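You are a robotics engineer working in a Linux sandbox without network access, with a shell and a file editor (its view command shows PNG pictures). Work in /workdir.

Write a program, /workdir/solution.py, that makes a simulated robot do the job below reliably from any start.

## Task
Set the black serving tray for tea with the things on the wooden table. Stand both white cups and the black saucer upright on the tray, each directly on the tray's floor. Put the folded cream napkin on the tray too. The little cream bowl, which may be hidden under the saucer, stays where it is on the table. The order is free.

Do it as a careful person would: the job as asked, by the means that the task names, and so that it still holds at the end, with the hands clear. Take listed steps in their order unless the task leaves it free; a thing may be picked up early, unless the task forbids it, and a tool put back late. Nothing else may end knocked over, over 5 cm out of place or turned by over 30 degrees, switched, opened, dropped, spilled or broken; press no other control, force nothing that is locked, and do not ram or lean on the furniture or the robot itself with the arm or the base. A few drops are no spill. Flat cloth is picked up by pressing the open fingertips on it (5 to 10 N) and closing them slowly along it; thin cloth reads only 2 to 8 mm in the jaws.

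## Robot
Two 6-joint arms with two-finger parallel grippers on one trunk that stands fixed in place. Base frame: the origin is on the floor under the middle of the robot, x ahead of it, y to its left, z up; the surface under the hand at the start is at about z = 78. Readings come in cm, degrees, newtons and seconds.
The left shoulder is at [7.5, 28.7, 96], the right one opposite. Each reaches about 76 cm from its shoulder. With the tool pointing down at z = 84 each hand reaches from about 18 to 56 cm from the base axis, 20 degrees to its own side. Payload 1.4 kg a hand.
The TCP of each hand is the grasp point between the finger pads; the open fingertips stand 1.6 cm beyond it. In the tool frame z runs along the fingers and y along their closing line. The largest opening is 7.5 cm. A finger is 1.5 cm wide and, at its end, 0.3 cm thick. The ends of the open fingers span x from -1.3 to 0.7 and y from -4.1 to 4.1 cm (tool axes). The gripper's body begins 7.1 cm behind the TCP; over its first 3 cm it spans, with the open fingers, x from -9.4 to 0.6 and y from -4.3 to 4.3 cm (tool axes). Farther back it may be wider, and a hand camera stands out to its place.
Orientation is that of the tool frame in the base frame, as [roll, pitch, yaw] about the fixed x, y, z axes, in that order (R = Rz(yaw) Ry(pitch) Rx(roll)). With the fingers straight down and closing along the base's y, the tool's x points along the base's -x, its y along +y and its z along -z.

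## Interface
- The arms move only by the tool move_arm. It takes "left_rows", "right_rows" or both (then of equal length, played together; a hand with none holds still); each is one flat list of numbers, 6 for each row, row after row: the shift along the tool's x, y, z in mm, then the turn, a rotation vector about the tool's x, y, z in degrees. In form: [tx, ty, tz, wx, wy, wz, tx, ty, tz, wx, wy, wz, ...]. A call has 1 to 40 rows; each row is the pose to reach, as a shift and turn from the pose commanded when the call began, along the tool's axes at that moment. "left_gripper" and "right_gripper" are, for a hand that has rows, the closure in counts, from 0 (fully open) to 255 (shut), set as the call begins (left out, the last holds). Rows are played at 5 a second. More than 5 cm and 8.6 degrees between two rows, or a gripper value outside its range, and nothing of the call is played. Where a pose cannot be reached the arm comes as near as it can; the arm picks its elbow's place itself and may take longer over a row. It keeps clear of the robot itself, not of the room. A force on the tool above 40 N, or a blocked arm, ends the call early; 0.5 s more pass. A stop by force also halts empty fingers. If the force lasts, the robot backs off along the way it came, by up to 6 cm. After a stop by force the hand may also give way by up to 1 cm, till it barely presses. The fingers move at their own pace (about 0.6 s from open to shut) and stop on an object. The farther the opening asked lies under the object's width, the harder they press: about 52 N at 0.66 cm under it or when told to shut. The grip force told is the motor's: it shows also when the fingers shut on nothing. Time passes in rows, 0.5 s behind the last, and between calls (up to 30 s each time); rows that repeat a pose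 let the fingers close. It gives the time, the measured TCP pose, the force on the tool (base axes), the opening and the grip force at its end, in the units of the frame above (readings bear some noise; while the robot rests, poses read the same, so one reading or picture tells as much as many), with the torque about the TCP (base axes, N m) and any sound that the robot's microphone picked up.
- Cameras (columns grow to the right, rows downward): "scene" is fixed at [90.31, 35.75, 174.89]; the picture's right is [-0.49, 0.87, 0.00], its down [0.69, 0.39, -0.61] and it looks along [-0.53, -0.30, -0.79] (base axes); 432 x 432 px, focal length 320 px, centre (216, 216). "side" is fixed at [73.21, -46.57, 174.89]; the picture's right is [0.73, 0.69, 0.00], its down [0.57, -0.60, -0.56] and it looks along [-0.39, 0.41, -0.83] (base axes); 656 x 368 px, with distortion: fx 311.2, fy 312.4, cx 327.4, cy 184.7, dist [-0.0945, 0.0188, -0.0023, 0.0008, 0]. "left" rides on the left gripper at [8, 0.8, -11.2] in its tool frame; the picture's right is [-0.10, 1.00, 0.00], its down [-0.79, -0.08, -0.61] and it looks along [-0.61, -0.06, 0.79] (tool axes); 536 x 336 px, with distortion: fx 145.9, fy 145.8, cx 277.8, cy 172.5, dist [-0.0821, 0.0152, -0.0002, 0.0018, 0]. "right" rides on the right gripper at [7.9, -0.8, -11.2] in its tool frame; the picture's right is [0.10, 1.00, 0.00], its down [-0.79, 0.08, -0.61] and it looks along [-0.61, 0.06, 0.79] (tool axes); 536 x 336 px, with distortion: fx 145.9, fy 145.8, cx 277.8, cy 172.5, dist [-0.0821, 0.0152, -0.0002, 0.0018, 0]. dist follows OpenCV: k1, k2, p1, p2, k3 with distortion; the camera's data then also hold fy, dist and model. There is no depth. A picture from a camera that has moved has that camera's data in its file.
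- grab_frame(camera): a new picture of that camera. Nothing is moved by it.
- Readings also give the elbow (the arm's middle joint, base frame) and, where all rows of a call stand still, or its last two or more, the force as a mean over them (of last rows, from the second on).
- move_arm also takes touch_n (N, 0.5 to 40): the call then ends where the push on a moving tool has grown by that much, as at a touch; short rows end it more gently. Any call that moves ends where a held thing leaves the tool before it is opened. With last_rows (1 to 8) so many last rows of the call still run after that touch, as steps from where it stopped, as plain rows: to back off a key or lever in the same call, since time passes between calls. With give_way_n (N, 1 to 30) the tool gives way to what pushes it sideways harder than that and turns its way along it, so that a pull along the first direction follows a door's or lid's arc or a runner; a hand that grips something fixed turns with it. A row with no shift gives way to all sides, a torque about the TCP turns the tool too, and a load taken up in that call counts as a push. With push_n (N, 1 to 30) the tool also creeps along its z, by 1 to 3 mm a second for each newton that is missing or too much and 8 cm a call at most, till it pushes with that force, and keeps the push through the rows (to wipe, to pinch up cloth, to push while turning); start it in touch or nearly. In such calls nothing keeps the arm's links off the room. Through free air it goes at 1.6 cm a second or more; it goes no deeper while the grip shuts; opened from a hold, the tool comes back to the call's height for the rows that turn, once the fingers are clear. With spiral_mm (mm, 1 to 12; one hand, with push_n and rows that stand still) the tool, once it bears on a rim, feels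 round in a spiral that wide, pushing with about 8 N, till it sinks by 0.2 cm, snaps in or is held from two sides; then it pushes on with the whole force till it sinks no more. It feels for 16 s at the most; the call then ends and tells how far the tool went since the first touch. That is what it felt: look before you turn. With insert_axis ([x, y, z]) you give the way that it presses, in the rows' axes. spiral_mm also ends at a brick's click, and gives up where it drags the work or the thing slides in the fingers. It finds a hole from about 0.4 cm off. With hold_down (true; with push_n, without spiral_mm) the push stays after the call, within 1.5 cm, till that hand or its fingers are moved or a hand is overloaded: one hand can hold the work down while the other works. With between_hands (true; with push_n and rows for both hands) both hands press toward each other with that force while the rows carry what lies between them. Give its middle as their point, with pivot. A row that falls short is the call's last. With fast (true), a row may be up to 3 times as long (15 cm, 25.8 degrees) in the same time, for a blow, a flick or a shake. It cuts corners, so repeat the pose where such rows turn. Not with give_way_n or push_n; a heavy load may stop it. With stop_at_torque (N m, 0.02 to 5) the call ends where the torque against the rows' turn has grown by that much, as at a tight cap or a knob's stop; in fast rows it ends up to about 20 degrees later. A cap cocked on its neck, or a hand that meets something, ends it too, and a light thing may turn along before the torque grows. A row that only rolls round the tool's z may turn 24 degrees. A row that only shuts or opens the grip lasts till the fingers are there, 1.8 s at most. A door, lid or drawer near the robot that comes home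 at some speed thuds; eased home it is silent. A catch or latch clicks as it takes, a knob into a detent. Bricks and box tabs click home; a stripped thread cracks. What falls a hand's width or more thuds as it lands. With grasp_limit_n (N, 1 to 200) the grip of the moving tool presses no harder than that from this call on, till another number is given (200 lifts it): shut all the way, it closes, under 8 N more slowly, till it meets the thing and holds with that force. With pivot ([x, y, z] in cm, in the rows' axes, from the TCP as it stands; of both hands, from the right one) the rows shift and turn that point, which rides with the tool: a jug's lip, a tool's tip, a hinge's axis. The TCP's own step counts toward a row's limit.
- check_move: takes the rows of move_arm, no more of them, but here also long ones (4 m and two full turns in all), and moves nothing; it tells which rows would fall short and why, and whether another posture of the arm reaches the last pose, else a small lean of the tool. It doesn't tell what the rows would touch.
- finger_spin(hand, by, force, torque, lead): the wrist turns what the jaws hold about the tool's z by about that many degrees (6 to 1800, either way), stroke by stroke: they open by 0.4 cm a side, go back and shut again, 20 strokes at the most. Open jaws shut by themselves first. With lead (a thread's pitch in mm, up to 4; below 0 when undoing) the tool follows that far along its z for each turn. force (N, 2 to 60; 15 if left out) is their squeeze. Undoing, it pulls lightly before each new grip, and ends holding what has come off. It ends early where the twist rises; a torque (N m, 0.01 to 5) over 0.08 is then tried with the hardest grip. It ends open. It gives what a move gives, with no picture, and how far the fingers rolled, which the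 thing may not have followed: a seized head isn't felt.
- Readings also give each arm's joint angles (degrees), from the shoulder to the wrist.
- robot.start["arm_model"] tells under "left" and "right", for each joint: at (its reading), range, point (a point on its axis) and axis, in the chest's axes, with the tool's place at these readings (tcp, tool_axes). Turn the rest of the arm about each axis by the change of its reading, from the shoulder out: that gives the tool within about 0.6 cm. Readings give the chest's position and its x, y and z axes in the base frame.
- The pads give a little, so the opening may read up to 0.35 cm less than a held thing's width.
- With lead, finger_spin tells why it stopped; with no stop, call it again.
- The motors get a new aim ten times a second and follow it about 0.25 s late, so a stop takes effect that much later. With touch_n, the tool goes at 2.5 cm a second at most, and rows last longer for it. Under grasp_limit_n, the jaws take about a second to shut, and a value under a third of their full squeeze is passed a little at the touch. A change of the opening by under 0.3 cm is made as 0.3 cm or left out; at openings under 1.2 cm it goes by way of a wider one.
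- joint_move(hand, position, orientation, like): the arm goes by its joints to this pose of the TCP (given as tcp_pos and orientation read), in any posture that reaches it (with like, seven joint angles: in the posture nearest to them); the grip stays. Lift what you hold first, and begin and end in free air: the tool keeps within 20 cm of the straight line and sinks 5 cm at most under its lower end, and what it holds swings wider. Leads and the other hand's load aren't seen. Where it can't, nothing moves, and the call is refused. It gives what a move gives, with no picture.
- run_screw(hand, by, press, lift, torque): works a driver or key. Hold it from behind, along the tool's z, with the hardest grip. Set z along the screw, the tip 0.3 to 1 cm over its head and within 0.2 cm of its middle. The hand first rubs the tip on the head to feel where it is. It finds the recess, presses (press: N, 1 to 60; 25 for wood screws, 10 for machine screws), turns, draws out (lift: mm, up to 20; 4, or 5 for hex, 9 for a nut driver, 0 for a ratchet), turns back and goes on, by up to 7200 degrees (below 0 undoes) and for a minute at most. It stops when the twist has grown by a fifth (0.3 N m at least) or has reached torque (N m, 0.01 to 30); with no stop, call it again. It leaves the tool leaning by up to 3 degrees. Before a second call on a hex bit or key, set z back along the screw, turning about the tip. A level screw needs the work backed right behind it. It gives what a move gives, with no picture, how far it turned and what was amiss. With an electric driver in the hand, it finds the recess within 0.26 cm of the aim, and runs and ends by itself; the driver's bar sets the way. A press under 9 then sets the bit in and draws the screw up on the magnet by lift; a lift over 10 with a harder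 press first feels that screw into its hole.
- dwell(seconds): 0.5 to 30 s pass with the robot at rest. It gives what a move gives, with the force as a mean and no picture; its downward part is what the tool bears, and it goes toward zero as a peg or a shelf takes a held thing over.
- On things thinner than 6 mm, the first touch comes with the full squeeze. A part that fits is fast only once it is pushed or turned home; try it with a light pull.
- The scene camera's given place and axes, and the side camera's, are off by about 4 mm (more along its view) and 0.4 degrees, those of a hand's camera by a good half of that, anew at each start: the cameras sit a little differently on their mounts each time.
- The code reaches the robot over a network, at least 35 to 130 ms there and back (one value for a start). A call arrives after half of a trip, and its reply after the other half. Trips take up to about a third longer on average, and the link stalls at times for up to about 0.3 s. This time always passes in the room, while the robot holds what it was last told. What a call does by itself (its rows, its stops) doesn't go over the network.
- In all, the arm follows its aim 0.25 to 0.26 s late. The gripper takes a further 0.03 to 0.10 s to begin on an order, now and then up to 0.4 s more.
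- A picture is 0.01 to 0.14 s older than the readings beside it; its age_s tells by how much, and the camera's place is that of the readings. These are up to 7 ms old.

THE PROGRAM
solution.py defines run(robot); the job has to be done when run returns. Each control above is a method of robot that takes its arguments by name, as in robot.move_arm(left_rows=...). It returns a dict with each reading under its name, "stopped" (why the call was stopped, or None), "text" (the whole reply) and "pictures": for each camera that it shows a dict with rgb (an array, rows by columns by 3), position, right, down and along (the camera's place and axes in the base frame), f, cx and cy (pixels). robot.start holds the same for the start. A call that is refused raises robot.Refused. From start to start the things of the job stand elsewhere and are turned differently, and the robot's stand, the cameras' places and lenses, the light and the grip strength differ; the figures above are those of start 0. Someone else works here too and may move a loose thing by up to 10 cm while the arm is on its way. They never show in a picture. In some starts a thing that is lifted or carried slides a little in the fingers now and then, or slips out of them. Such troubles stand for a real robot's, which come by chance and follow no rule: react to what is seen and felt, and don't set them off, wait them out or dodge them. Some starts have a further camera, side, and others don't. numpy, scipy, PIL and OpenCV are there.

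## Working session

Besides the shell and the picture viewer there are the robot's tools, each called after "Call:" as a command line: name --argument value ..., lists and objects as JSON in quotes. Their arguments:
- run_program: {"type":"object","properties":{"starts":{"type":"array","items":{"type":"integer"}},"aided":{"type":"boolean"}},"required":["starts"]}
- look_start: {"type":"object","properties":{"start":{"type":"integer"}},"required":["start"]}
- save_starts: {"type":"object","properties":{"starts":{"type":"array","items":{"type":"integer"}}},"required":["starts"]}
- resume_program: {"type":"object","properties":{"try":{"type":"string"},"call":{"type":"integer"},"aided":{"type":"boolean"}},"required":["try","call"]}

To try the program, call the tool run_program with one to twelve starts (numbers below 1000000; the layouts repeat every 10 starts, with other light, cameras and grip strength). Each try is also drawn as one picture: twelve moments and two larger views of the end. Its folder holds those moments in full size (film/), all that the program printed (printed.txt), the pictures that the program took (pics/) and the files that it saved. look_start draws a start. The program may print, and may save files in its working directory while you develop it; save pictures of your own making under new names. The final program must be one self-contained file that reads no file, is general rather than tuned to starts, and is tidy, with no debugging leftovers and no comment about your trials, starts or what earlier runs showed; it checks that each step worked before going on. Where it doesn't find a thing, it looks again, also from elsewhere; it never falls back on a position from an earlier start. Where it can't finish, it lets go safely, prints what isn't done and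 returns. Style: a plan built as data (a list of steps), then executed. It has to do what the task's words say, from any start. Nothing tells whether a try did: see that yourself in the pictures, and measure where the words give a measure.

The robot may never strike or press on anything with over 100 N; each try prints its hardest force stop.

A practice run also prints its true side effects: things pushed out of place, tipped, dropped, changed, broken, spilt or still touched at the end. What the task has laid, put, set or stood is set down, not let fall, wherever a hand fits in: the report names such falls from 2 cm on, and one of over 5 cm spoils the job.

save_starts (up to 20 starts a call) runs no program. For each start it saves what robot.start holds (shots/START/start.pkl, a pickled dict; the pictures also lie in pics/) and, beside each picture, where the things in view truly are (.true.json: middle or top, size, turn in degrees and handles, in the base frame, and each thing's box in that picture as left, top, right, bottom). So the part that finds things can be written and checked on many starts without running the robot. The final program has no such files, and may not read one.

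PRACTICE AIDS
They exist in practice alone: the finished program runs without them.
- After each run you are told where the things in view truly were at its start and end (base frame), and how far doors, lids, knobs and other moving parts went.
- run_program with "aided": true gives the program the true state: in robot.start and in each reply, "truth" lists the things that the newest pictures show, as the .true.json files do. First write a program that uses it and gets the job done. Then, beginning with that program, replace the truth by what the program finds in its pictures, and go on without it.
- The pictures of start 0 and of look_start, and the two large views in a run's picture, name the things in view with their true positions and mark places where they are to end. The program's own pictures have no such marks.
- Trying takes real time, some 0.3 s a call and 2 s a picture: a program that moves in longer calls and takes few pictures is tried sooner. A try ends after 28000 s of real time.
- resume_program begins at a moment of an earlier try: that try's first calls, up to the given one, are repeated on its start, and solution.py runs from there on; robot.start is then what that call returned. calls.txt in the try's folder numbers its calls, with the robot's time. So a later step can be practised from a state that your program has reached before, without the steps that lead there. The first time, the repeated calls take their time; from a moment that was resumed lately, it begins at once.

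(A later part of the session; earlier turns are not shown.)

```bash
cd /workdir; for s in 41 46 49 40 45; do echo "== $s"; sed -n '/grip<pick_dish/,$p' runs/030_start$s/dbg.txt | cut -c1-230 | sed 's/| napkin.*//' | head -${N:-32}; done
```

```text
== 41
10 r grip<pick_dish t25 [ 42.5 -45.2  82.8] el94 Fz 1.3 w 0.49 
    CARRY top 6.5
11 r move<bring_dish t27 [ 42.3 -45.6  85.4] el92 Fz -4.5 w 0.49  [saucer [ 47.6 -40.5  82.9 -90.    5. ]]
12 r move<bring_dish t28 [ 42.5 -45.3  86.7] el92 Fz -3.4 w 0.49  [saucer [ 47.9 -40.2  84.4 -91.    3. ]]
13 r bring_dish<set_dish t30 [ 45.  -30.5  86.8] el103 Fz -1.5 w 0.49  [saucer [ 48.9 -24.5  84.5 -76.    2. ]]
14 r bring_dish<set_dish t31 [ 45.8 -30.7  87.1] el101 Fz 1.4 w 2.99  [saucer [ 49.  -23.3  80.3 -65.    0. ]]
15 r grip<bring_dish t32 [ 45.8 -30.6  87. ] el101 Fz 0.1 w 0.0 
Trying to stand the saucer on the tray: LET GO at depth -3.9.
16 r grip<let_go t34 [ 45.8 -30.6  87. ] el101 Fz -0.4 w 2.39 
17 r move<let_go t36 [ 44.  -33.7  89.3] el96 Fz -1.6 w 2.39 
18 r move<rise t37 [ 44.  -33.9  92. ] el93 Fz -2.1 w 2.39 
19 r swing<travel t41 [ 19.5 -46.   98. ] el114 Fz 2.2 w 2.39 
21 | SCENE | tray[38.3 -4.2 78. ] e[ 0.4 -0.3  0. ] y1 | saucer[ 48.3 -24.5  78.5] e[-0.7 -1.2 -1.8] LEANS [5.3 0. ] 
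    FREE [-4.  12.  -0.5]
Trying to stand the saucer on the tray: the saucer is out of reach.
23 | SCENE | tray[38.3 -4.  78. ] e[ 0.4 -0.1  0. ] y1 | saucer[ 48.3 -24.5  78.6] e[-0.7 -1.2 -1.7] LEANS [5.3 2.7] 
    FREE [-4.  12.  -0.6]
Trying to stand the saucer on the tray: the saucer is out of reach.
25 | SCENE | tray[38.3 -4.1 78. ] e[ 0.4 -0.2  0. ] y1 | saucer[ 48.3 -24.5  78.6] e[-0.7 -1.2 -1.7] LEANS [5.3 2.7] 
    FREE [-4.  12.  -0.6]
Trying to stand the saucer on the tray: the saucer is out of reach.
27 | SCENE | tray[38.3 -4.1 78. ] e[ 0.4 -0.2  0. ] y1 | saucer[ 48.3 -24.7  78.5] e[-0.7 -1.4 -1.8] LEANS [5.3 0. ] 
    FREE [-5.  12.  -0.5]
Trying to stand the saucer on the tray: the saucer is out of reach.
29 | SCENE | tray[38.3 -4.1 78. ] e[ 0.4 -0.2  0. ] y1 | saucer[ 48.3 -24.5  78.6] e[-0.7 -1.2 -1.7] LEANS [5.3 2.7] 
    FREE [-5.  12.  -0.6]
Trying to stand the saucer on the tray: the saucer is out of reach.
31 | SCENE | tray[38.3 -4.2 78. ] e[ 0.4 -0.3  0. ] y1 | saucer[ 48.3 -24.5  78.6] e[-0.7 -1.2 -1.7] LEANS [5.3 2.7] 
    FREE [-5.  12.  -0.6]
Trying to stand the saucer on the tray: the saucer is out of reach.
33 | SCENE | tray[38.3 -4.1 78. ] e[ 0.4 -0.2  0. ] y1 | saucer[ 48.3 -24.5  78.6] e[-0.7 -1.2 -1.7] LEANS [5.3 2.7] 
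    FREE [-5.  12.  -0.6]
== 46
11 r grip<pick_dish t25 [ 48.3 -38.   82.8] el115 Fz 0.6 w 0.66  [saucer [ 53.4 -34.8  81.1 -90.    3. ]] [tasting bowl [ 53.1 -35.   78.1 -90.    3. ]]
    CARRY top 6.5
12 r move<bring_dish t26 [ 48.  -38.   85.8] el114 Fz -4.3 w 0.66  [saucer [ 53.  -34.7  83.8 -91.    6. ]] [tasting bowl [ 53. -35.  78. -90.   0.]]
13 r move<bring_dish t27 [ 48.3 -38.1  86.6] el113 Fz -4.8 w 0.66  [saucer [ 53.4 -35.   84.6 -91.    5. ]]
14 r bring_dish<set_dish t31 [ 59.3 -14.2  85.8] el106 Fz 1.2 w 0.66  [saucer [ 64.7 -11.3  84.8 -97.    4. ]]
15 r bring_dish<set_dish t32 [ 61.4 -14.   88. ] el103 Fz 1.5 w 2.94  [saucer [ 67.1  -5.1  78.5 -79.    4. ]]
16 r grip<bring_dish t33 [ 61.6 -14.   88.2] el103 Fz 1.5 w 0.0  [saucer [ 66.9  -4.4  78.3 -81.    0. ]]
Trying to stand the saucer on the tray: LET GO at depth -0.8.
17 r grip<let_go t34 [ 61.6 -14.   88.2] el103 Fz 1.0 w 2.41 
18 r move<let_go t37 [ 58.  -15.8  90.2] el113 Fz -2.6 w 2.41 
19 r move<rise t38 [ 58.1 -15.8  92.2] el112 Fz -2.1 w 2.41 
20 r swing<travel t43 [ 19.5 -46.   98. ] el114 Fz 1.7 w 2.41 
22 | SCENE | tray[57.4  3.9 78. ] e[1.1 0.3 0. ] y-0 | saucer[67.6 -4.1 78.3] e[0.7 0.3 0. ] 
    ARRANGE napkin[62.7 10.5]y356 cup[47.1 -2.3] cup[47.1 11.5] gap 1.5
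The tray is set.
== 49
10 r grip<pick_dish t29 [ 48.2 -31.5  82. ] el127 Fz 0.0 w 0.6  [saucer [ 53.5 -34.8  81.1 -87.    5. ]] [tasting bowl [ 53.1 -34.9  78.2 -90.    5. ]]
    CARRY top 6.5
11 r move<bring_dish t31 [ 47.5 -31.5  84.9] el127 Fz -4.3 w 0.6  [saucer [ 52.7 -34.9  83.6 -86.    7. ]] [tasting bowl [ 53. -35.  78. -90.   0.]]
12 r move<bring_dish t32 [ 48.1 -31.4  85.6] el126 Fz -5.1 w 0.6  [saucer [ 53.4 -34.7  84.6 -86.    5. ]]
13 r bring_dish<set_dish t35 [ 49.4 -14.2  85.1] el101 Fz -0.2 w 0.6  [saucer [ 55.1 -16.9  83.6 -80.    5. ]]
14 r bring_dish<set_dish t36 [ 49.4 -14.5  85.6] el101 Fz -3.0 w 2.99  [saucer [ 55.7 -18.3  80.3 -88.    0. ]]
15 r grip<bring_dish t38 [ 49.5 -14.5  85.8] el101 Fz -2.0 w 0.0 
Trying to stand the saucer on the tray: LET GO at depth -2.7.
16 r grip<let_go t39 [ 49.5 -14.4  85.8] el101 Fz -2.0 w 2.39 
17 r move<let_go t42 [ 46.3 -12.6  88.6] el101 Fz -2.7 w 2.39 
18 r move<rise t43 [ 46.3 -12.5  92.3] el98 Fz -3.8 w 2.39 
19 r swing<travel t51 [ 19.5 -46.1  98. ] el114 Fz 1.5 w 2.39 
21 | SCENE | tray[44.5  0.5 78. ] e[-0.1 -0.3  0. ] y-0 | saucer[ 54.9 -17.9  79. ] e[-0.8  0.3 -1.3] LEANS [  5.3 -10.7] 
    FREE [-5. 10. -1.]
Trying to stand the saucer on the tray: the saucer is out of reach.
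23 | SCENE | tray[44.6  0.5 78. ] e[-0.  -0.3  0. ] y0 | saucer[ 55.4 -17.6  79.1] e[-0.3  0.6 -1.2] LEANS [  0.  -13.3] 
    FREE [-5.  10.  -1.1]
    SLIDE saucer left [ 53.9 -14.5  79.2] [-5.  10.  -1.1]
24 l swing<travel t72 [ 52.7 -10.5  92.5] el48 Fz -1.8 w 0.0 
25 l swing<travel t73 [ 51.7 -12.5  92.1] el46 Fz -1.9 w 0.0 
26 l move<travel t74 [ 52.1 -12.9  88.1] el50 Fz 1.4 w 0.0 
27 l move<slide t76 [ 53.1 -13.8  83. ] el45 Fz 0.1 w 0.0 
28 l touch_down<slide t79 [ 54.  -14.6  82. ] el47 Fz 4.8 w 0.0 
29 l move<slide t85 [48.7 -4.6 80.2] el92 Fz -0.6 w 0.0  [saucer [ 51.3 -10.4  78.5 -90.    4. ]]
30 l move<slide t87 [48.3 -4.  82.9] el88 Fz -1.9 w 0.0  [saucer [ 50.9  -9.7  78.3 -89.    1. ]]
31 l move<rise t88 [48.3 -4.  92. ] el79 Fz -1.7 w 0.0 
32 l swing<travel t96 [19.4 45.9 98.2] el114 Fz 1.4 w 0.0 
34 | SCENE | tray[44.6  0.5 78. ] e[-0.  -0.3 -0. ] y0 | saucer[50.6 -9.9 78.3] e[-0.3 -0.2 -0.1] 
    ARRANGE saucer[51.4 -6.8] napkin[36.4  4.2]y278 cup[49.  12.4] cup[ 38.5 -12. ] gap 0.9
    SLIDE saucer right [50.9 -8.5 78.7] [0.8 3.1 0. ]
35 r swing<travel t109 [50.7 -8.3 92.4] el58 Fz -0.7 w 0.0 
36 r move<travel t110 [50.5 -8.3 88.4] el66 Fz 2.1 w 0.0 
== 40
11 r grip<pick_dish t29 [ 48.6 -25.8  82.5] el102 Fz 1.6 w 0.49 
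    CARRY top 6.5
12 r move<bring_dish t31 [ 48.4 -25.6  85.3] el101 Fz -4.1 w 0.49  [saucer [ 53.  -29.5  83.3 -88.    4. ]]
13 r move<bring_dish t32 [ 48.6 -25.6  86.1] el100 Fz -5.8 w 0.49  [saucer [ 53.  -29.8  84.2 -88.    3. ]]
14 r bring_dish<set_dish t36 [51.3 -4.3 85.3] el86 Fz -1.0 w 0.49  [saucer [ 57.2  -5.   83.8 -55.    4. ]]
15 r bring_dish<set_dish t36 [51.3 -4.  86.2] el85 Fz -3.5 w 3.0  [saucer [ 57.1  -4.9  81.4 -58.   16. ]]
16 r grip<bring_dish t38 [51.1 -3.9 86. ] el85 Fz 0.1 w 0.44  [saucer [ 58.1  -5.   84.1 -55.    3. ]]
Trying to stand the saucer on the tray: LET GO at depth -0.9.
17 r touch_down<let_go t44 [52.  -3.5 81.7] el85 Fz 4.4 w 0.44  [saucer [ 59.   -4.6  80.8 -57.    7. ]]
18 r grip<let_go t46 [52.  -3.4 81.2] el85 Fz 2.4 w 2.44  [saucer [ 59.2  -4.7  80.3 -57.    1. ]]
19 r move<let_go t48 [48.  -3.  81.3] el90 Fz -2.0 w 2.44  [saucer [ 56.3  -0.7  79.1 -19.   12. ]]
20 r move<rise t50 [48.1 -2.8 92.3] el84 Fz -2.6 w 2.44 
21 r swing<travel t59 [ 23.3 -47.1  97.4] el112 Fz 0.2 w 2.44 
22 r swing<travel t60 [ 19.5 -46.   98.1] el114 Fz 0.7 w 2.44 
24 | SCENE | tray[44.9 11.  78. ] e[0.4 0.1 0. ] y-1 | saucer[56.1 -0.9 79.1] e[-0.2 -0.2 -0. ] LEANS [-10.6   8. ] 
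    ARRANGE saucer[54.8 13.6] napkin[36.9  4.8]y349 cup[33.6 15.1] cup[43.7 19.8] gap 0.9
    SLIDE saucer left [56.   0.6 79.4] [-1.3 14.5 -0.8]
25 l swing<travel t74 [55.3  0.6 92.3] el52 Fz 1.6 w 0.0 
26 l move<travel t75 [55.   0.8 88.6] el58 Fz 1.5 w 0.0 
27 l move<slide t77 [55.4  0.6 83.6] el66 Fz 1.9 w 0.0 
28 l touch_down<slide t80 [55.4  0.5 81.3] el67 Fz 5.2 w 0.0 
29 l move<slide t87 [54.8 14.3 80.6] el90 Fz 0.5 w 0.0  [saucer [ 55.3  11.9  78.3 -14.    0. ]]
30 l move<slide t89 [54.3 15.  83.6] el84 Fz -1.0 w 0.0  [saucer [55.1 12.4 78.3 -9.   0. ]]
31 l move<rise t91 [54.2 15.  92.1] el73 Fz -1.9 w 0.0 
32 l swing<travel t96 [19.5 45.9 98.1] el114 Fz 3.3 w 0.0 
34 | SCENE | tray[44.7 10.9 78. ] e[0.1 0.  0. ] y-1 | saucer[54.8 12.7 78.3] e[-0.3  0.3  0. ] 
    ARRANGE napkin[37.   5.1]y349 cup[51.2  0.5] cup[36.8 20.4] gap 0.9
The tray is set.
== 45
11 r grip<pick_dish t26 [ 51.4 -35.   82.4] el78 Fz 1.7 w 0.7  [saucer [ 53.1 -40.2  81.1 -89.    3. ]] [tasting bowl [ 53.  -40.1  78.1 -89.    3. ]]
    CARRY top 6.5
12 r move<bring_dish t28 [ 51.2 -34.5  84.8] el77 Fz -3.9 w 0.7  [saucer [ 53.  -39.6  82.6 -89.   10. ]] [tasting bowl [ 53. -40.  78. -89.   0.]]
13 r move<bring_dish t28 [ 51.5 -34.9  86.1] el77 Fz -3.5 w 0.7  [saucer [ 53.3 -40.   84.1 -88.    8. ]]
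14 r bring_dish<set_dish t30 [ 53.5 -30.4  86.6] el77 Fz -3.1 w 0.7  [saucer [ 56.1 -35.4  84.8 -80.    7. ]]
15 r bring_dish<set_dish t31 [ 53.5 -30.8  86.8] el77 Fz -0.9 w 3.0  [saucer [ 59.2 -34.5  79.1 -51.   17. ]] [tasting bowl [ 52.6 -40.6  78.  -83.    0. ]]
16 r grip<bring_dish t32 [ 53.5 -30.8  86.9] el77 Fz 0.0 w 0.0 
Trying to stand the saucer on the tray: LET GO at depth -17.3.
17 r grip<let_go t34 [ 53.5 -30.8  86.9] el77 Fz -0.3 w 2.41 
18 r move<let_go t36 [ 51.7 -27.4  89.1] el72 Fz -2.0 w 2.41 
19 r move<rise t37 [ 51.8 -27.5  91.9] el70 Fz -0.9 w 2.41 
20 r swing<travel t42 [ 19.5 -46.1  98.3] el114 Fz 3.1 w 2.41 
22 | SCENE | tray[53.6 -6.2 78. ] e[ 0.8 -1.1  0. ] y0 | saucer[ 60.1 -35.7  79.4] e[ 0.7 -1.4  0.3] LEANS [10.6 13.3] 
    FREE [  6.  -13.   -1.4]
    SLIDE saucer right [ 60.8 -37.   79.6] [  6.  -13.   -1.4]
23 r swing<travel t56 [ 59.7 -36.3  92.3] el76 Fz -0.6 w 0.0 
24 r move<travel t57 [ 59.6 -36.6  88.6] el80 Fz 1.9 w 0.0 
25 r move<slide t59 [ 59.9 -36.8  83.5] el83 Fz 1.6 w 0.0 
26 r touch_down<slide t62 [ 60.5 -36.8  80.6] el84 Fz 2.7 w 0.0 
27 r move<slide t68 [ 66.9 -49.8  80.2] el54 Fz 3.4 w 0.0  [saucer [ 64.3 -45.2  78.  -42.    0. ]] [napkin [ 74.3 -35.   79.1  27. ]] [tasting bowl [ 51.1 -41.3  78.  -95.    0. ]]
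28 r move<slide t70 [ 66.1 -50.2  82.2] el46 Fz -1.7 w 0.0 
29 r move<rise t72 [ 64.3 -49.7  92.5] el45 Fz 0.1 w 0.0 
30 r swing<travel t81 [ 19.3 -45.9  98.3] el113 Fz 2.2 w 0.0 
32 | SCENE | tray[53.6 -6.2 78. ] e[ 0.8 -1.1  0. ] y0 | saucer[ 64.8 -46.4  78. ] e[ 0.5 -1.2  0. ] 
    ARRANGE saucer[ 62.6 -10.6] napkin[46.5 -0. ]y6 cup[ 44.  -14.5] cup[62.2  3. ] gap 1.2
    TRANSFER right tilt 57 [-6.8  0.   1.8] 300.0 336.0
33 r swing<travel t96 [ 59.9 -37.   91.8] el64 Fz -1.0 w 2.18 
34 r move<travel t97 [ 59.4 -37.2  87.7] el69 Fz 0.1 w 2.18 
    35 PLUMB [-0.6 -1.6]
    35 DISH [ 64.7 -45.7  77.2] e[ 0.4 -0.5 -0.8] [0.6 2.3] q0.78 s0.90
36 r move<pick_dish t99 [ 59.6 -36.6  82.2] el68 Fz 2.7 w 2.18 
    37 DISH [ 64.9 -45.6  77.1] e[ 0.6 -0.4 -0.9] [0.3 2.3] q0.70 s0.90
```

```bash
cd /workdir; for f in runs/022_*/dbg.txt runs/023_*/dbg.txt runs/030_*/dbg.txt; do grep -B4 "LET GO" $f | grep -E "bring_dish<set_dish.* w 0\.|LET GO" | sed -E 's/.*Fz [^ ]+ w [^ ]+ +//; s/Trying.*LET GO at//' | tr '\n' ' ' | sed 's/\. \[/.\n[/g'; echo; done | grep -v '^$'; echo; grep -h -A0 "bring_dish<set_dish" runs/021_*/dbg.txt | sed -E 's/.*Fz [^ ]+ w [^ ]+ +//' | grep saucer | tr '\n' ' '
```

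```text
[saucer [ 57.4  -9.3  84.  -60.    3. ]]  depth -5.0. 
[saucer [ 48.8 -22.5  84.8 -74.    1. ]]  depth -1.9. 
[saucer [ 57.3 -19.2  83.8 -66.    5. ]]  depth -6.7.
[saucer [ 57.6 -14.3  84.6 -84.   10. ]]  depth -3.2. 
[saucer [ 60.3 -16.6  83.6 -68.    5. ]]  depth 1.6. 
[saucer [ 51.9  -6.9  83.6 -47.    3. ]]  depth 0.8. 
[saucer [ 61.  -18.7  83.9 -52.    7. ]]  depth -0.7. 
[saucer [ 64.7 -11.5  84.6 -98.    6. ]]  depth -0.8. 
[saucer [ 50.8  -7.2  84.2 -82.    5. ]]  depth 3.1.
[small cup [ 40.    9.2  82.9 -75.    2. ]]  depth 2.2.
[large cup [ 43.4 -21.5  82.2  -8.    1. ]]  depth 1.0. 
[small cup [38.6 24.7 80.8 42.   6. ]]  depth 0.8.
[large cup [  50.6   -2.    82.  -144.     8. ]]  depth 1.9. 
[small cup [ 44.5  13.2  83.  140.    1. ]]  depth 0.3.
[large cup [ 31.9 -21.   82.5 127.    3. ]]  depth 0.2. 
[large cup [ 39.9 -13.   82.5  85.    2. ]]  depth 1.9.
[small cup [52.7 16.7 82.4 32.   2. ]]  depth -1.1.
[small cup [54.  16.4 82.4 34.  35. ]]  depth -2.3. 
[small cup [ 57.1  10.8  82.1 149.    6. ]]  depth -0.7.
[large cup [ 46.1 -17.5  82.   53.    3. ]]  depth -0.5. 
[large cup [ 35.2  -6.8  82.1 -38.    2. ]]  depth -1.9. 
[small cup [60.1  7.8 82.3 56.   2. ]]  depth 1.5.
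[large cup [  40.   -20.8   82.5 -123.     2. ]]  depth -0.9.
[large cup [  40.1  -19.2   84.8 -126.     3. ]]  depth 0.5. 
[large cup [ 60.   -9.5  82.5 -79.    3. ]]  depth 1.1.
[small cup [ 44.   16.5  82.5 -73.    4. ]]  depth 1.5. 
[small cup [ 50.3   9.4  82.6 117.    1. ]]  depth 1.6.
[large cup [ 61.2 -21.   82.5  39.    2. ]]  depth -2.6. 
[saucer [ 57.2  -5.   83.8 -55.    4. ]]  depth -0.9. 
[saucer [ 48.9 -24.5  84.5 -76.    2. ]]  depth -3.9. 
[saucer [ 57.5 -17.2  83.8 -65.    4. ]]  depth -4.7. 
[saucer [ 59.9 -22.4  83.9 -72.    4. ]]  depth -4.4. 
[saucer [ 52.8 -11.   84.  -54.    3. ]]  depth -2.8. 
[saucer [ 56.1 -35.4  84.8 -80.    7. ]]  depth -17.3. 
[saucer [ 64.7 -11.3  84.8 -97.    4. ]]  depth -0.8. 
[saucer [ 53.9 -36.6  84.4 -91.    2. ]]  depth -12.7. 
[saucer [ 57.  -35.6  84.5 -77.    5. ]]  depth -19.0. 
[saucer [ 55.1 -16.9  83.6 -80.    5. ]]  depth -2.7. 

[saucer [ 59.2  -9.1  82.  -50.    9. ]] [saucer [ 33.2  12.4  82.3 -29.    5. ]] [saucer [ 51.6  16.1  80.1 -27.    6. ]] [saucer [ 33.7   3.8  81.9 -43.    2. ]] [saucer [ 58.1  -4.4  82.3 -53.    5. ]] [saucer [ 59.8 -10.   82.3 -51.    8. ]] [saucer [ 48.6   1.   82.8 -39.    1. ]] [saucer [ 49.1  -0.1  78.3 -39.    0. ]] [small cup [  52.2   14.5   78.6 -110.    11. ]] [saucer [ 61.3  -9.5  82.5 -40.    6. ]] [saucer [  63.5    7.2   82.4 -101.     3. ]] [saucer [ 46.4   0.6  82.3 -78.    6. ]] [saucer [  65.5    0.4   82.3 -116.     5. ]] [saucer [ 51.1  -2.   80.3 -76.    7. ]] 
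```

```bash
cd /workdir; wc -l src/*.py; cat dev/mk.sh; cat src/z_debug.py; cat /tmp/ed.py
```

```text
  144 src/a_geom.py
   80 src/b_kin.py
  534 src/c_see.py
  311 src/d_plan.py
  135 src/e_arm.py
  406 src/f_job.py
   98 src/z_debug.py
 1708 total
#!/bin/bash
# mk.sh [clean]
cd /workdir/src
if [ "$1" = clean ]; then cat [a-y]_*.py > ../solution.py; else cat [a-z]_*.py > ../solution.py; fi
python3 -c "import ast;ast.parse(open('/workdir/solution.py').read())"; python3 -m pyflakes ../solution.py 2>/dev/null; wc -l ../solution.py


# ======== development hooks
import pickle as _pk, inspect as _in, time as _tm
np.set_printoptions(precision=1, suppress=True, linewidth=170)
import builtins as _bi
_DBG = open('dbg.txt', 'w')
def print(*a, **k):
    _bi.print(*a, **k, file=_DBG, flush=True)
    if isinstance(a[0], str) and a[0].startswith(('Trying', 'Not done', 'The tray')): _bi.print(_S['n'], *a)
_LOG = []; _S = {'n': 0, 'truth': {}}
def _who():
    return '<'.join([f.function for f in _in.stack()[2:9] if f.function not in ('send', 'follow', '_run', 'run', 'w', '<listcomp>') and not f.function.startswith('_')][:2])
def _true(name):
    t = _S['truth'].get(name)
    if not t or 'centre' not in t: return None
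    if name == 'napkin': return np.r_[np.mean(t['corners'], 0)[:2], t['top_z'], t['lies_open'] * 100]
    p = np.array(t['centre'], float)
    if 'cup' in name: p = p - 1.35 * heading(t['yaw'])
    if t['tilt'] == 0: p[2] = t['foot_top_z'][0]
    else: p[2] -= t['size'][2] / 2
    return np.r_[p, t['yaw'], t['tilt']]
class _Spy:
    def __init__(s, robot): s.r = robot; s.start = robot.start; s.Refused = robot.Refused; s.note(robot.start, True)
    def note(s, r, quiet=False):
        old = {n: _true(n) for n in ('saucer', 'large cup', 'small cup', 'napkin', 'serving tray', 'tasting bowl')}
        for t in r.get('truth') or []: _S['truth'][t['name']] = t
        out = ''
        for n in ('saucer', 'large cup', 'small cup', 'napkin', 'serving tray', 'tasting bowl'):
            a, b = old.get(n), _true(n)
            if b is not None and a is not None and (np.abs(a - b)[:3].max() > 0.25 or abs(a[-1] - b[-1]) > 1.5): out += f' [{n} {b}]'
        return out
    def move_arm(s, **k):
        r = s.r.move_arm(**k); _S['n'] += 1; h = 'left' if 'left_rows' in k else 'right'
        extra = [l[:110] for l in r['text'].split('\n') if 'reach' in l or 'sound' in l or 'stop' in l]
        print(_S['n'], h[0], _who(), 't%.0f' % r['time'], np.array(r[h + '_tcp_pos']), 'el%.0f' % r[h + '_joint angles'][3], 'Fz', r[h + '_force'][2], 'w', r[h + '_width'], s.note(r), *extra)
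        _LOG.append(('move', _S['n'], {k: v for k, v in r.items() if k != 'text'})); return r
    def grab_frame(s, **k):
        r = s.r.grab_frame(**k); _S['n'] += 1; o = s.note(r)
        if o: print(_S['n'], 'pic', o)
        _LOG.append(('pic', _S['n'], k['camera'], r['pictures'][k['camera']], dict(_S['truth']), _who())); return r
    def __getattr__(s, n): return getattr(s.r, n)
def _err(th):
    names = {'cup': ['large cup', 'small cup'], 'tray': ['serving tray'], 'bowl': ['tasting bowl']}.get(th.kind, [th.kind])
    ts = [t for t in map(_true, names) if t is not None]
    if not ts: return ''
    t = min(ts, key=lambda t: length(t[:2] - th.foot[:2]))
    return 'e%s' % (th.foot - t[:3])[:2 if th.kind == 'napkin' else 3] + (' y%.0f' % wrap(th.yaw - t[3], 360 if th.kind == 'cup' else 180) if th.kind in ('cup', 'tray') else '')
def _wrap(name, after):
    f = globals()[name]
    def w(*a, **k):
        r = f(*a, **k); after(r, *a); return r
    globals()[name] = w
_wrap('read_scene', lambda r, *a: print(_S['n'], 'SCENE', *['%s%s %s' % (t.kind, t.foot, _err(t)) + (' h%s y%.0f' % (t.half, t.yaw) if t.kind == 'napkin' else '') + (' LEANS %s' % np.degrees(np.arcsin(t.lean[:2, 2])) if t.leans else '') for t in (r.tray, r.saucer, r.napkin, r.bowl, *r.cups) if t], sep=' | '))
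def _fd(r, v, g, span, *a):
    print('   ', _S['n'], 'DISH', r.thing.foot, _err(r.thing), Rotation.from_matrix(r.thing.lean).as_rotvec(degrees=True)[:2], 'q%.2f s%.2f' % (r.quality, r.seen)); _LOG.append(('dish', _S['n'], g.kind, g.foot.copy(), r.thing.foot.copy()))
_wrap('fit_dish', _fd)
_wrap('plumb_error', lambda r, *a: print('   ', _S['n'], 'PLUMB', None if r is None else Rotation.from_matrix(r).as_rotvec(degrees=True)[:2]))
_wrap('arrange', lambda r, *a: print('    ARRANGE', *['%s%s' % (t.kind, t.foot[:2]) + ('y%.0f' % t.yaw if t.kind == 'napkin' else '') for t in r[0]], 'gap %.1f' % r[1]))
_wrap('plan_transfer', lambda r, *a: print('    TRANSFER', r.hand, 'tilt %.0f' % np.degrees(np.arccos(-r.grasp.frame[2, 2])), r.grasp.offset, r.pick_head, r.place_head))
_wrap('plan_drag', lambda r, *a: print('    DRAG', r))
_wrap('carry_path', lambda r, *a: print('    CARRY top %.1f' % (max(p[0][2] for p in r) - a[2][0][2])))
_wrap('held_error', lambda r, v, o, k, f: print('    HELD', r, 'true', _err(Thing(k, f))))
_cn = Job.check_napkin
def _check(s, arm):
    r = _cn(s, arm); print('    NAPKIN shift', r[0], _err(replace(s.scene.napkin, foot=s.scene.napkin.foot + r[0]))); return r
Job.check_napkin = _check
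_rd = Job.release_dish
def _release(arm, grasp, foot, head):
    _LOG.append(('hover', _S['n'], grasp.kind, foot.copy(), head, grasp.offset.copy())); print('    PLACE', foot); _rd(arm, grasp, foot, head)
Job.release_dish = staticmethod(_release)
_run = run
def run(robot):
    try: _run(_Spy(robot))
    finally: _pk.dump(_LOG, open('log.pkl', 'wb'))
DROPS = {'cup': 0, 'saucer': 1}; SKIP = (2, 3, 4)
_follow = Arm.follow; _bring = Job.bring_dish
def _bring2(s, arm, dish, plan, foot):
    _S['carry'] = (s, dish, plan); _S.setdefault('rng', np.random.default_rng(int(abs(s.scene.tray.foot[0]) * 1e4)))
    return _bring(s, arm, dish, plan, foot)
def _follow2(s, poses, opening=None):
    if _in.stack()[1].function == 'bring_dish' and DROPS.get(_S['carry'][1].kind):
        job, dish, plan = _S['carry']; rng = _S['rng']
        own = -plan.grasp.frame.T @ plan.grasp.offset
        depth = np.array([job.scene.depth_on_tray(p + f @ own) for p, f in poses])
        want = rng.uniform(-3.0, 2.0) if dish.kind == 'cup' else rng.uniform(-6, 4)
        i = int(np.abs(depth - want).argmin())
        if dish.kind == 'saucer' and rng.random() < 0.35:
            i = int(rng.integers(1, 4)); want = depth[i]
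        if abs(depth[i] - want) < 1.5 and i > 0:
            DROPS[dish.kind] -= 1
            _follow(s, poses[:i + 1]); _follow(s, poses[i:i + 1] * 2, 1.4 if dish.kind == 'cup' else 3.0); s.grip(0, rows=1)
            raise Trouble(f'LET GO at depth {depth[i]:.1f}')
    return _follow(s, poses, opening)
Job.bring_dish = _bring2; Arm.follow = _follow2
PLAN[:] = [p for i, p in enumerate(PLAN) if i not in SKIP]
_wrap('plan_freeing', lambda r, *a: print('    FREE', r))
_wrap('plan_slide', lambda r, s, t, sh: print('    SLIDE', t.kind, r[0], r[1], sh))
def sub(f,a,b,n=1):
    f='/workdir/src/'+f
    s=open(f).read(); assert s.count(a)>=1,(f,a); assert n==0 or s.count(a)==n,(f,a,s.count(a)); open(f,'w').write(s.replace(a,b))
def between(f,a,b,new):
    f='/workdir/src/'+f
    s=open(f).read(); i=s.index(a); j=s.index(b,i) if b else len(s); open(f,'w').write(s[:i]+new+s[j:])
```

```bash
cd /workdir; cat src/a_geom.py src/b_kin.py
```

```text
"""Sets the serving tray for tea: saucer, napkin and both cups.

Lengths are in cm, angles in degrees, forces in N; places are in the base frame.
"""
from contextlib import suppress
from copy import copy
from dataclasses import dataclass, field, replace
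from itertools import product
from operator import itemgetter

import cv2
import numpy as np
from scipy.ndimage import map_coordinates
from scipy.spatial.transform import Rotation
from scipy.special import logsumexp

UP = np.array([0.0, 0.0, 1.0])
UPRIGHT = np.eye(3)
TABLE_Z = 78.0
FLOOR_Z = TABLE_Z + 0.3              # the tray's floor


class Trouble(Exception):
    """A step did not go as planned."""


class NoWay(Trouble):
    """A step can't be planned as things stand; another one may clear the way."""


# ---------------------------------------------------------------- geometry

def heading(angle):
    """Level unit vectors at these angles from the base's x."""
    a = np.radians(angle)
    return np.stack([np.cos(a), np.sin(a), np.zeros_like(a)], -1)


def turn(axis, angle):
    """Rotation matrices about the axis "x", "y" or "z"."""
    a = np.radians(angle)
    vectors = np.multiply.outer(a, np.eye(3)["xyz".index(axis)])
    return Rotation.from_rotvec(vectors.reshape(-1, 3)).as_matrix().reshape(np.shape(a) + (3, 3))


def tipped(angles):
    """The rotation that tips the upright toward x and y by these two angles."""
    return Rotation.from_rotvec(np.radians(np.cross(UP, np.r_[angles, 0]))).as_matrix()


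def tool_frame(head, tilt=0.0, roll=0.0):
    """Fingers pointing down, leant by tilt toward head, then rolled about themselves."""
    return turn("z", head) @ turn("y", -np.asarray(tilt)) @ np.diag([-1.0, 1.0, -1.0]) @ turn("z", roll)


def wrap(angle, period=360.0):
    return (angle + period / 2) % period - period / 2


def length(v):
    return np.linalg.norm(v, axis=-1)


def grid(*axes):
    """All combinations of the given values, one to a row."""
    return np.stack(np.meshgrid(*axes, indexing="ij"), -1).reshape(-1, len(axes)).astype(float)


def climb(score, start, spread, rounds=12, batch=240):
    """Maximises a batched score near start by the cross-entropy method."""
    rng = np.random.default_rng(0)
    best = mean = np.array(start, float)
    root = np.diag(np.array(spread, float))
    for _ in range(rounds):
        tries = mean + rng.standard_normal((batch, len(mean))) @ root
        tries[0] = best
        values = score(tries)
        order = np.argsort(-values)[:batch // 8]
        best, value = tries[order[0]], values[order[0]]
        steps = tries[order] - mean
        root = np.linalg.cholesky(0.7 * steps.T @ steps / len(steps) + 0.3 * root.T @ root
                                  + 1e-9 * np.eye(len(mean))).T
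        mean = tries[order].mean(0)
    return best, value


def box_depth(points, half):
    """How deep points (in a box's own axes) lie inside it; below 0 outside."""
    over = np.abs(points[..., :2]) - half
    return -length(np.maximum(over, 0)) - np.minimum(over.max(-1), 0)


def lathe(profile, count=36):
    """Points on the surface made by spinning (radius, height) pairs about z."""
    ring = heading(np.arange(count) * 360 / count)
    return np.concatenate([r * ring + z * UP for r, z in profile])


def mirrored(corners):
    """A quarter's corners, mirrored into all four quarters."""
    return np.concatenate([np.array(corners, float) * (sx, sy, 1) for sx in (1, -1) for sy in (1, -1)])


# ---------------------------------------------------------------- the things

PROFILES = {                         # outer (radius, height), from foot to rim
    "cup": [(2.2, 0.0), (2.9, 0.8), (3.65, 2.0), (4.2, 3.5), (4.5, 5.0), (4.62, 6.6)],
    "saucer": [(4.2, 0.0), (7.5, 2.1), (7.5, 2.3)],
    "bowl": [(2.5, 0.0), (3.7, 1.5), (4.25, 3.0)],
}
RADIUS = {kind: profile[-1][0] for kind, profile in PROFILES.items()}
HEIGHT = {kind: profile[-1][1] for kind, profile in PROFILES.items()}
HANDLE = np.array([[5.6, 0, 5.6], [6.4, 0, 5.5], [7.0, 0, 4.9], [7.0, 0, 4.0], [6.3, 0, 3.1]])
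TRAY_FLOOR = np.array([16.8, 13.3])  # half sizes
TRAY_OUTER = np.array([21.6, 15.15])
TRAY_HEIGHT = 2.3
NAPKIN = np.array([9.8, 5.4])
SHAPES = {kind: lathe(profile) for kind, profile in PROFILES.items()}
SHAPES["tray"] = mirrored([(21.6, 9.3, 2.1), (18.2, 14.4, 2.2), (17.0, 15.15, 2.2), (17.6, 14.2, 0)])
SHAPES["napkin"] = mirrored([(*NAPKIN, 0.3)])


@dataclass
class Thing:
    kind: str
    foot: np.ndarray                 # the middle of its underside
    yaw: float = 0.0                 # long axis of tray or napkin, handle of a cup
    half: np.ndarray = field(default_factory=NAPKIN.copy)   # the napkin's half sizes as it lies
    lean: np.ndarray = field(default_factory=UPRIGHT.copy)  # the rotation by which a dish is tipped

    @property
    def leans(self):
        return self.lean[2, 2] < 0.999

    def to_base(self, points):
        return points @ (self.lean @ turn("z", self.yaw)).T + self.foot

    def to_own(self, points):
        return (points - self.foot) @ self.lean @ turn("z", self.yaw)


def lies_low(dish):
    """Whether it is the saucer, and no longer on the bowl."""
    return dish.kind == "saucer" and (dish.leans or dish.foot[2] < TABLE_Z + 1.5)


# ---------------------------------------------------------------- the arms' build

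YAW_AXIS = {"left": np.array([6.0, 30.0, 96.0]), "right": np.array([6.0, -30.0, 96.0])}
SHOULDER_OUT, UPPER_ARM, FOREARM, FOREARM_BEND = 2.0, 26.4, 25.224, 13.76
WRIST_LINK = 7.4
TCP_FROM_WRIST = np.array([4.4, 0.0, 16.65])


def joints_for(hand, tcp, frame):
    """Inverse kinematics: azimuth, shoulder, elbow, wrist pitch, wrist side, roll."""
    x, z = frame[..., 0], frame[..., 2]
    wrist = tcp - frame @ TCP_FROM_WRIST - YAW_AXIS[hand]
    azimuth = np.degrees(np.arctan2(wrist[..., 1], wrist[..., 0]))
    outward, across = heading(azimuth), heading(azimuth + 90)
    side = np.arcsin(np.clip((z * across).sum(-1), -1, 1))
    pitch = np.arctan2(-z[..., 2], (z * outward).sum(-1))
    x0 = -np.sin(pitch)[..., None] * outward - np.cos(pitch)[..., None] * UP
    roll = np.arctan2((x * np.cross(z, x0)).sum(-1), (x * x0).sum(-1))
    out = length(wrist[..., :2]) - WRIST_LINK * np.cos(pitch) - SHOULDER_OUT
    high = wrist[..., 2] + WRIST_LINK * np.sin(pitch)
    bend = np.arccos(np.clip((out ** 2 + high ** 2 - UPPER_ARM ** 2 - FOREARM ** 2)
                             / (2 * UPPER_ARM * FOREARM), -1, 1))
    shoulder = np.arctan2(out, high) - np.arctan2(FOREARM * np.sin(bend), UPPER_ARM + FOREARM * np.cos(bend))
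    shoulder, elbow, pitch, side, roll = np.degrees(np.broadcast_arrays(shoulder, bend, pitch, side, roll))
    elbow = elbow + FOREARM_BEND
    return np.stack([azimuth, shoulder, elbow, pitch - shoulder - elbow + 90, side, roll], -1)


def skeleton(hand, joints):
    """Forward kinematics: the shoulder, elbow, two wrist points and TCP, and the tool's frame."""
    azimuth, shoulder, elbow, wrist, side, roll = joints

    def dipped(angle):
        return np.cos(np.radians(angle)) * heading(azimuth) - np.sin(np.radians(angle)) * UP

    pitch = shoulder + elbow + wrist - 90
    side, roll = np.radians([side, roll])
    z = np.cos(side) * dipped(pitch) + np.sin(side) * heading(azimuth + 90)
    x = np.cos(roll) * dipped(pitch + 90) + np.sin(roll) * np.cross(z, dipped(pitch + 90))
    frame = np.column_stack([x, np.cross(z, x), z])
    links = [YAW_AXIS[hand] + SHOULDER_OUT * heading(azimuth), UPPER_ARM * dipped(shoulder - 90),
             FOREARM * dipped(shoulder + elbow - 90 - FOREARM_BEND), WRIST_LINK * dipped(pitch),
             frame @ TCP_FROM_WRIST]
    return np.cumsum(links, 0), frame


def slack(hand, tcp, frame):
    """Degrees left before a joint ends, or the arm is too stretched or too folded to be trusted."""
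    _, _, elbow, wrist, side, roll = np.moveaxis(joints_for(hand, tcp, frame), -1, 0)
    return np.min(np.broadcast_arrays(elbow - 36, 150 - elbow, 84 - abs(wrist), 75 - abs(side), 112 - abs(roll),
                                      4 * (length((tcp - YAW_AXIS[hand])[..., :2]) - 19)), axis=0)


def overhead(hand, tcp, frame, z, wanted=6):
    """The TCP raised to z, and drawn toward the shoulder as far as the arm needs."""
    inward = YAW_AXIS[hand] - tcp
    inward = np.r_[inward[:2] / length(inward[:2]), 0]
    places = np.r_[tcp[:2], max(z, tcp[2])] + np.arange(20)[:, None] * inward
    return places[np.minimum(slack(hand, places, frame), wanted).argmax()]


def gripper_parts(opening):
    """The gripper as convex clouds in the tool's frame: two fingers, body, housing, camera."""
    finger = np.array([(x, opening / 2 + y, 1.6 - back) for back in np.linspace(0, 7.5, 5)
                       for x in (0.7, -1.3 - 0.35 * back) for y in (0, 0.3 + 0.32 * back)])
    body = grid([0.6, -2.7, -6.0, -9.4], [-4.3, 0, 4.3], [-7.1, -10.1])
    housing = lathe([(4.3, -13.0), (4.3, -18.0)], 8) + (-4.4, 0, 0)
    camera = grid([6.8, 10.2], [-2.2, 2.2], [-10.6, -13.8])
    return [finger, finger * (1, -1, 1), body, housing, camera]


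def arm_parts(hand, tcp, frame, opening):
    """A whole arm as convex clouds in the base frame."""
    bones = skeleton(hand, joints_for(hand, tcp, frame))[0]
    ball = lathe([(4.2, -4.2), (6.0, 0.0), (4.2, 4.2)], 8)
    bones[4] = tcp + frame @ (-4.4, 0, -14)
    return ([np.r_[a + ball, b + ball] for a, b in zip(bones, bones[1:])]
            + [tcp + part @ frame.T for part in gripper_parts(opening)])
```

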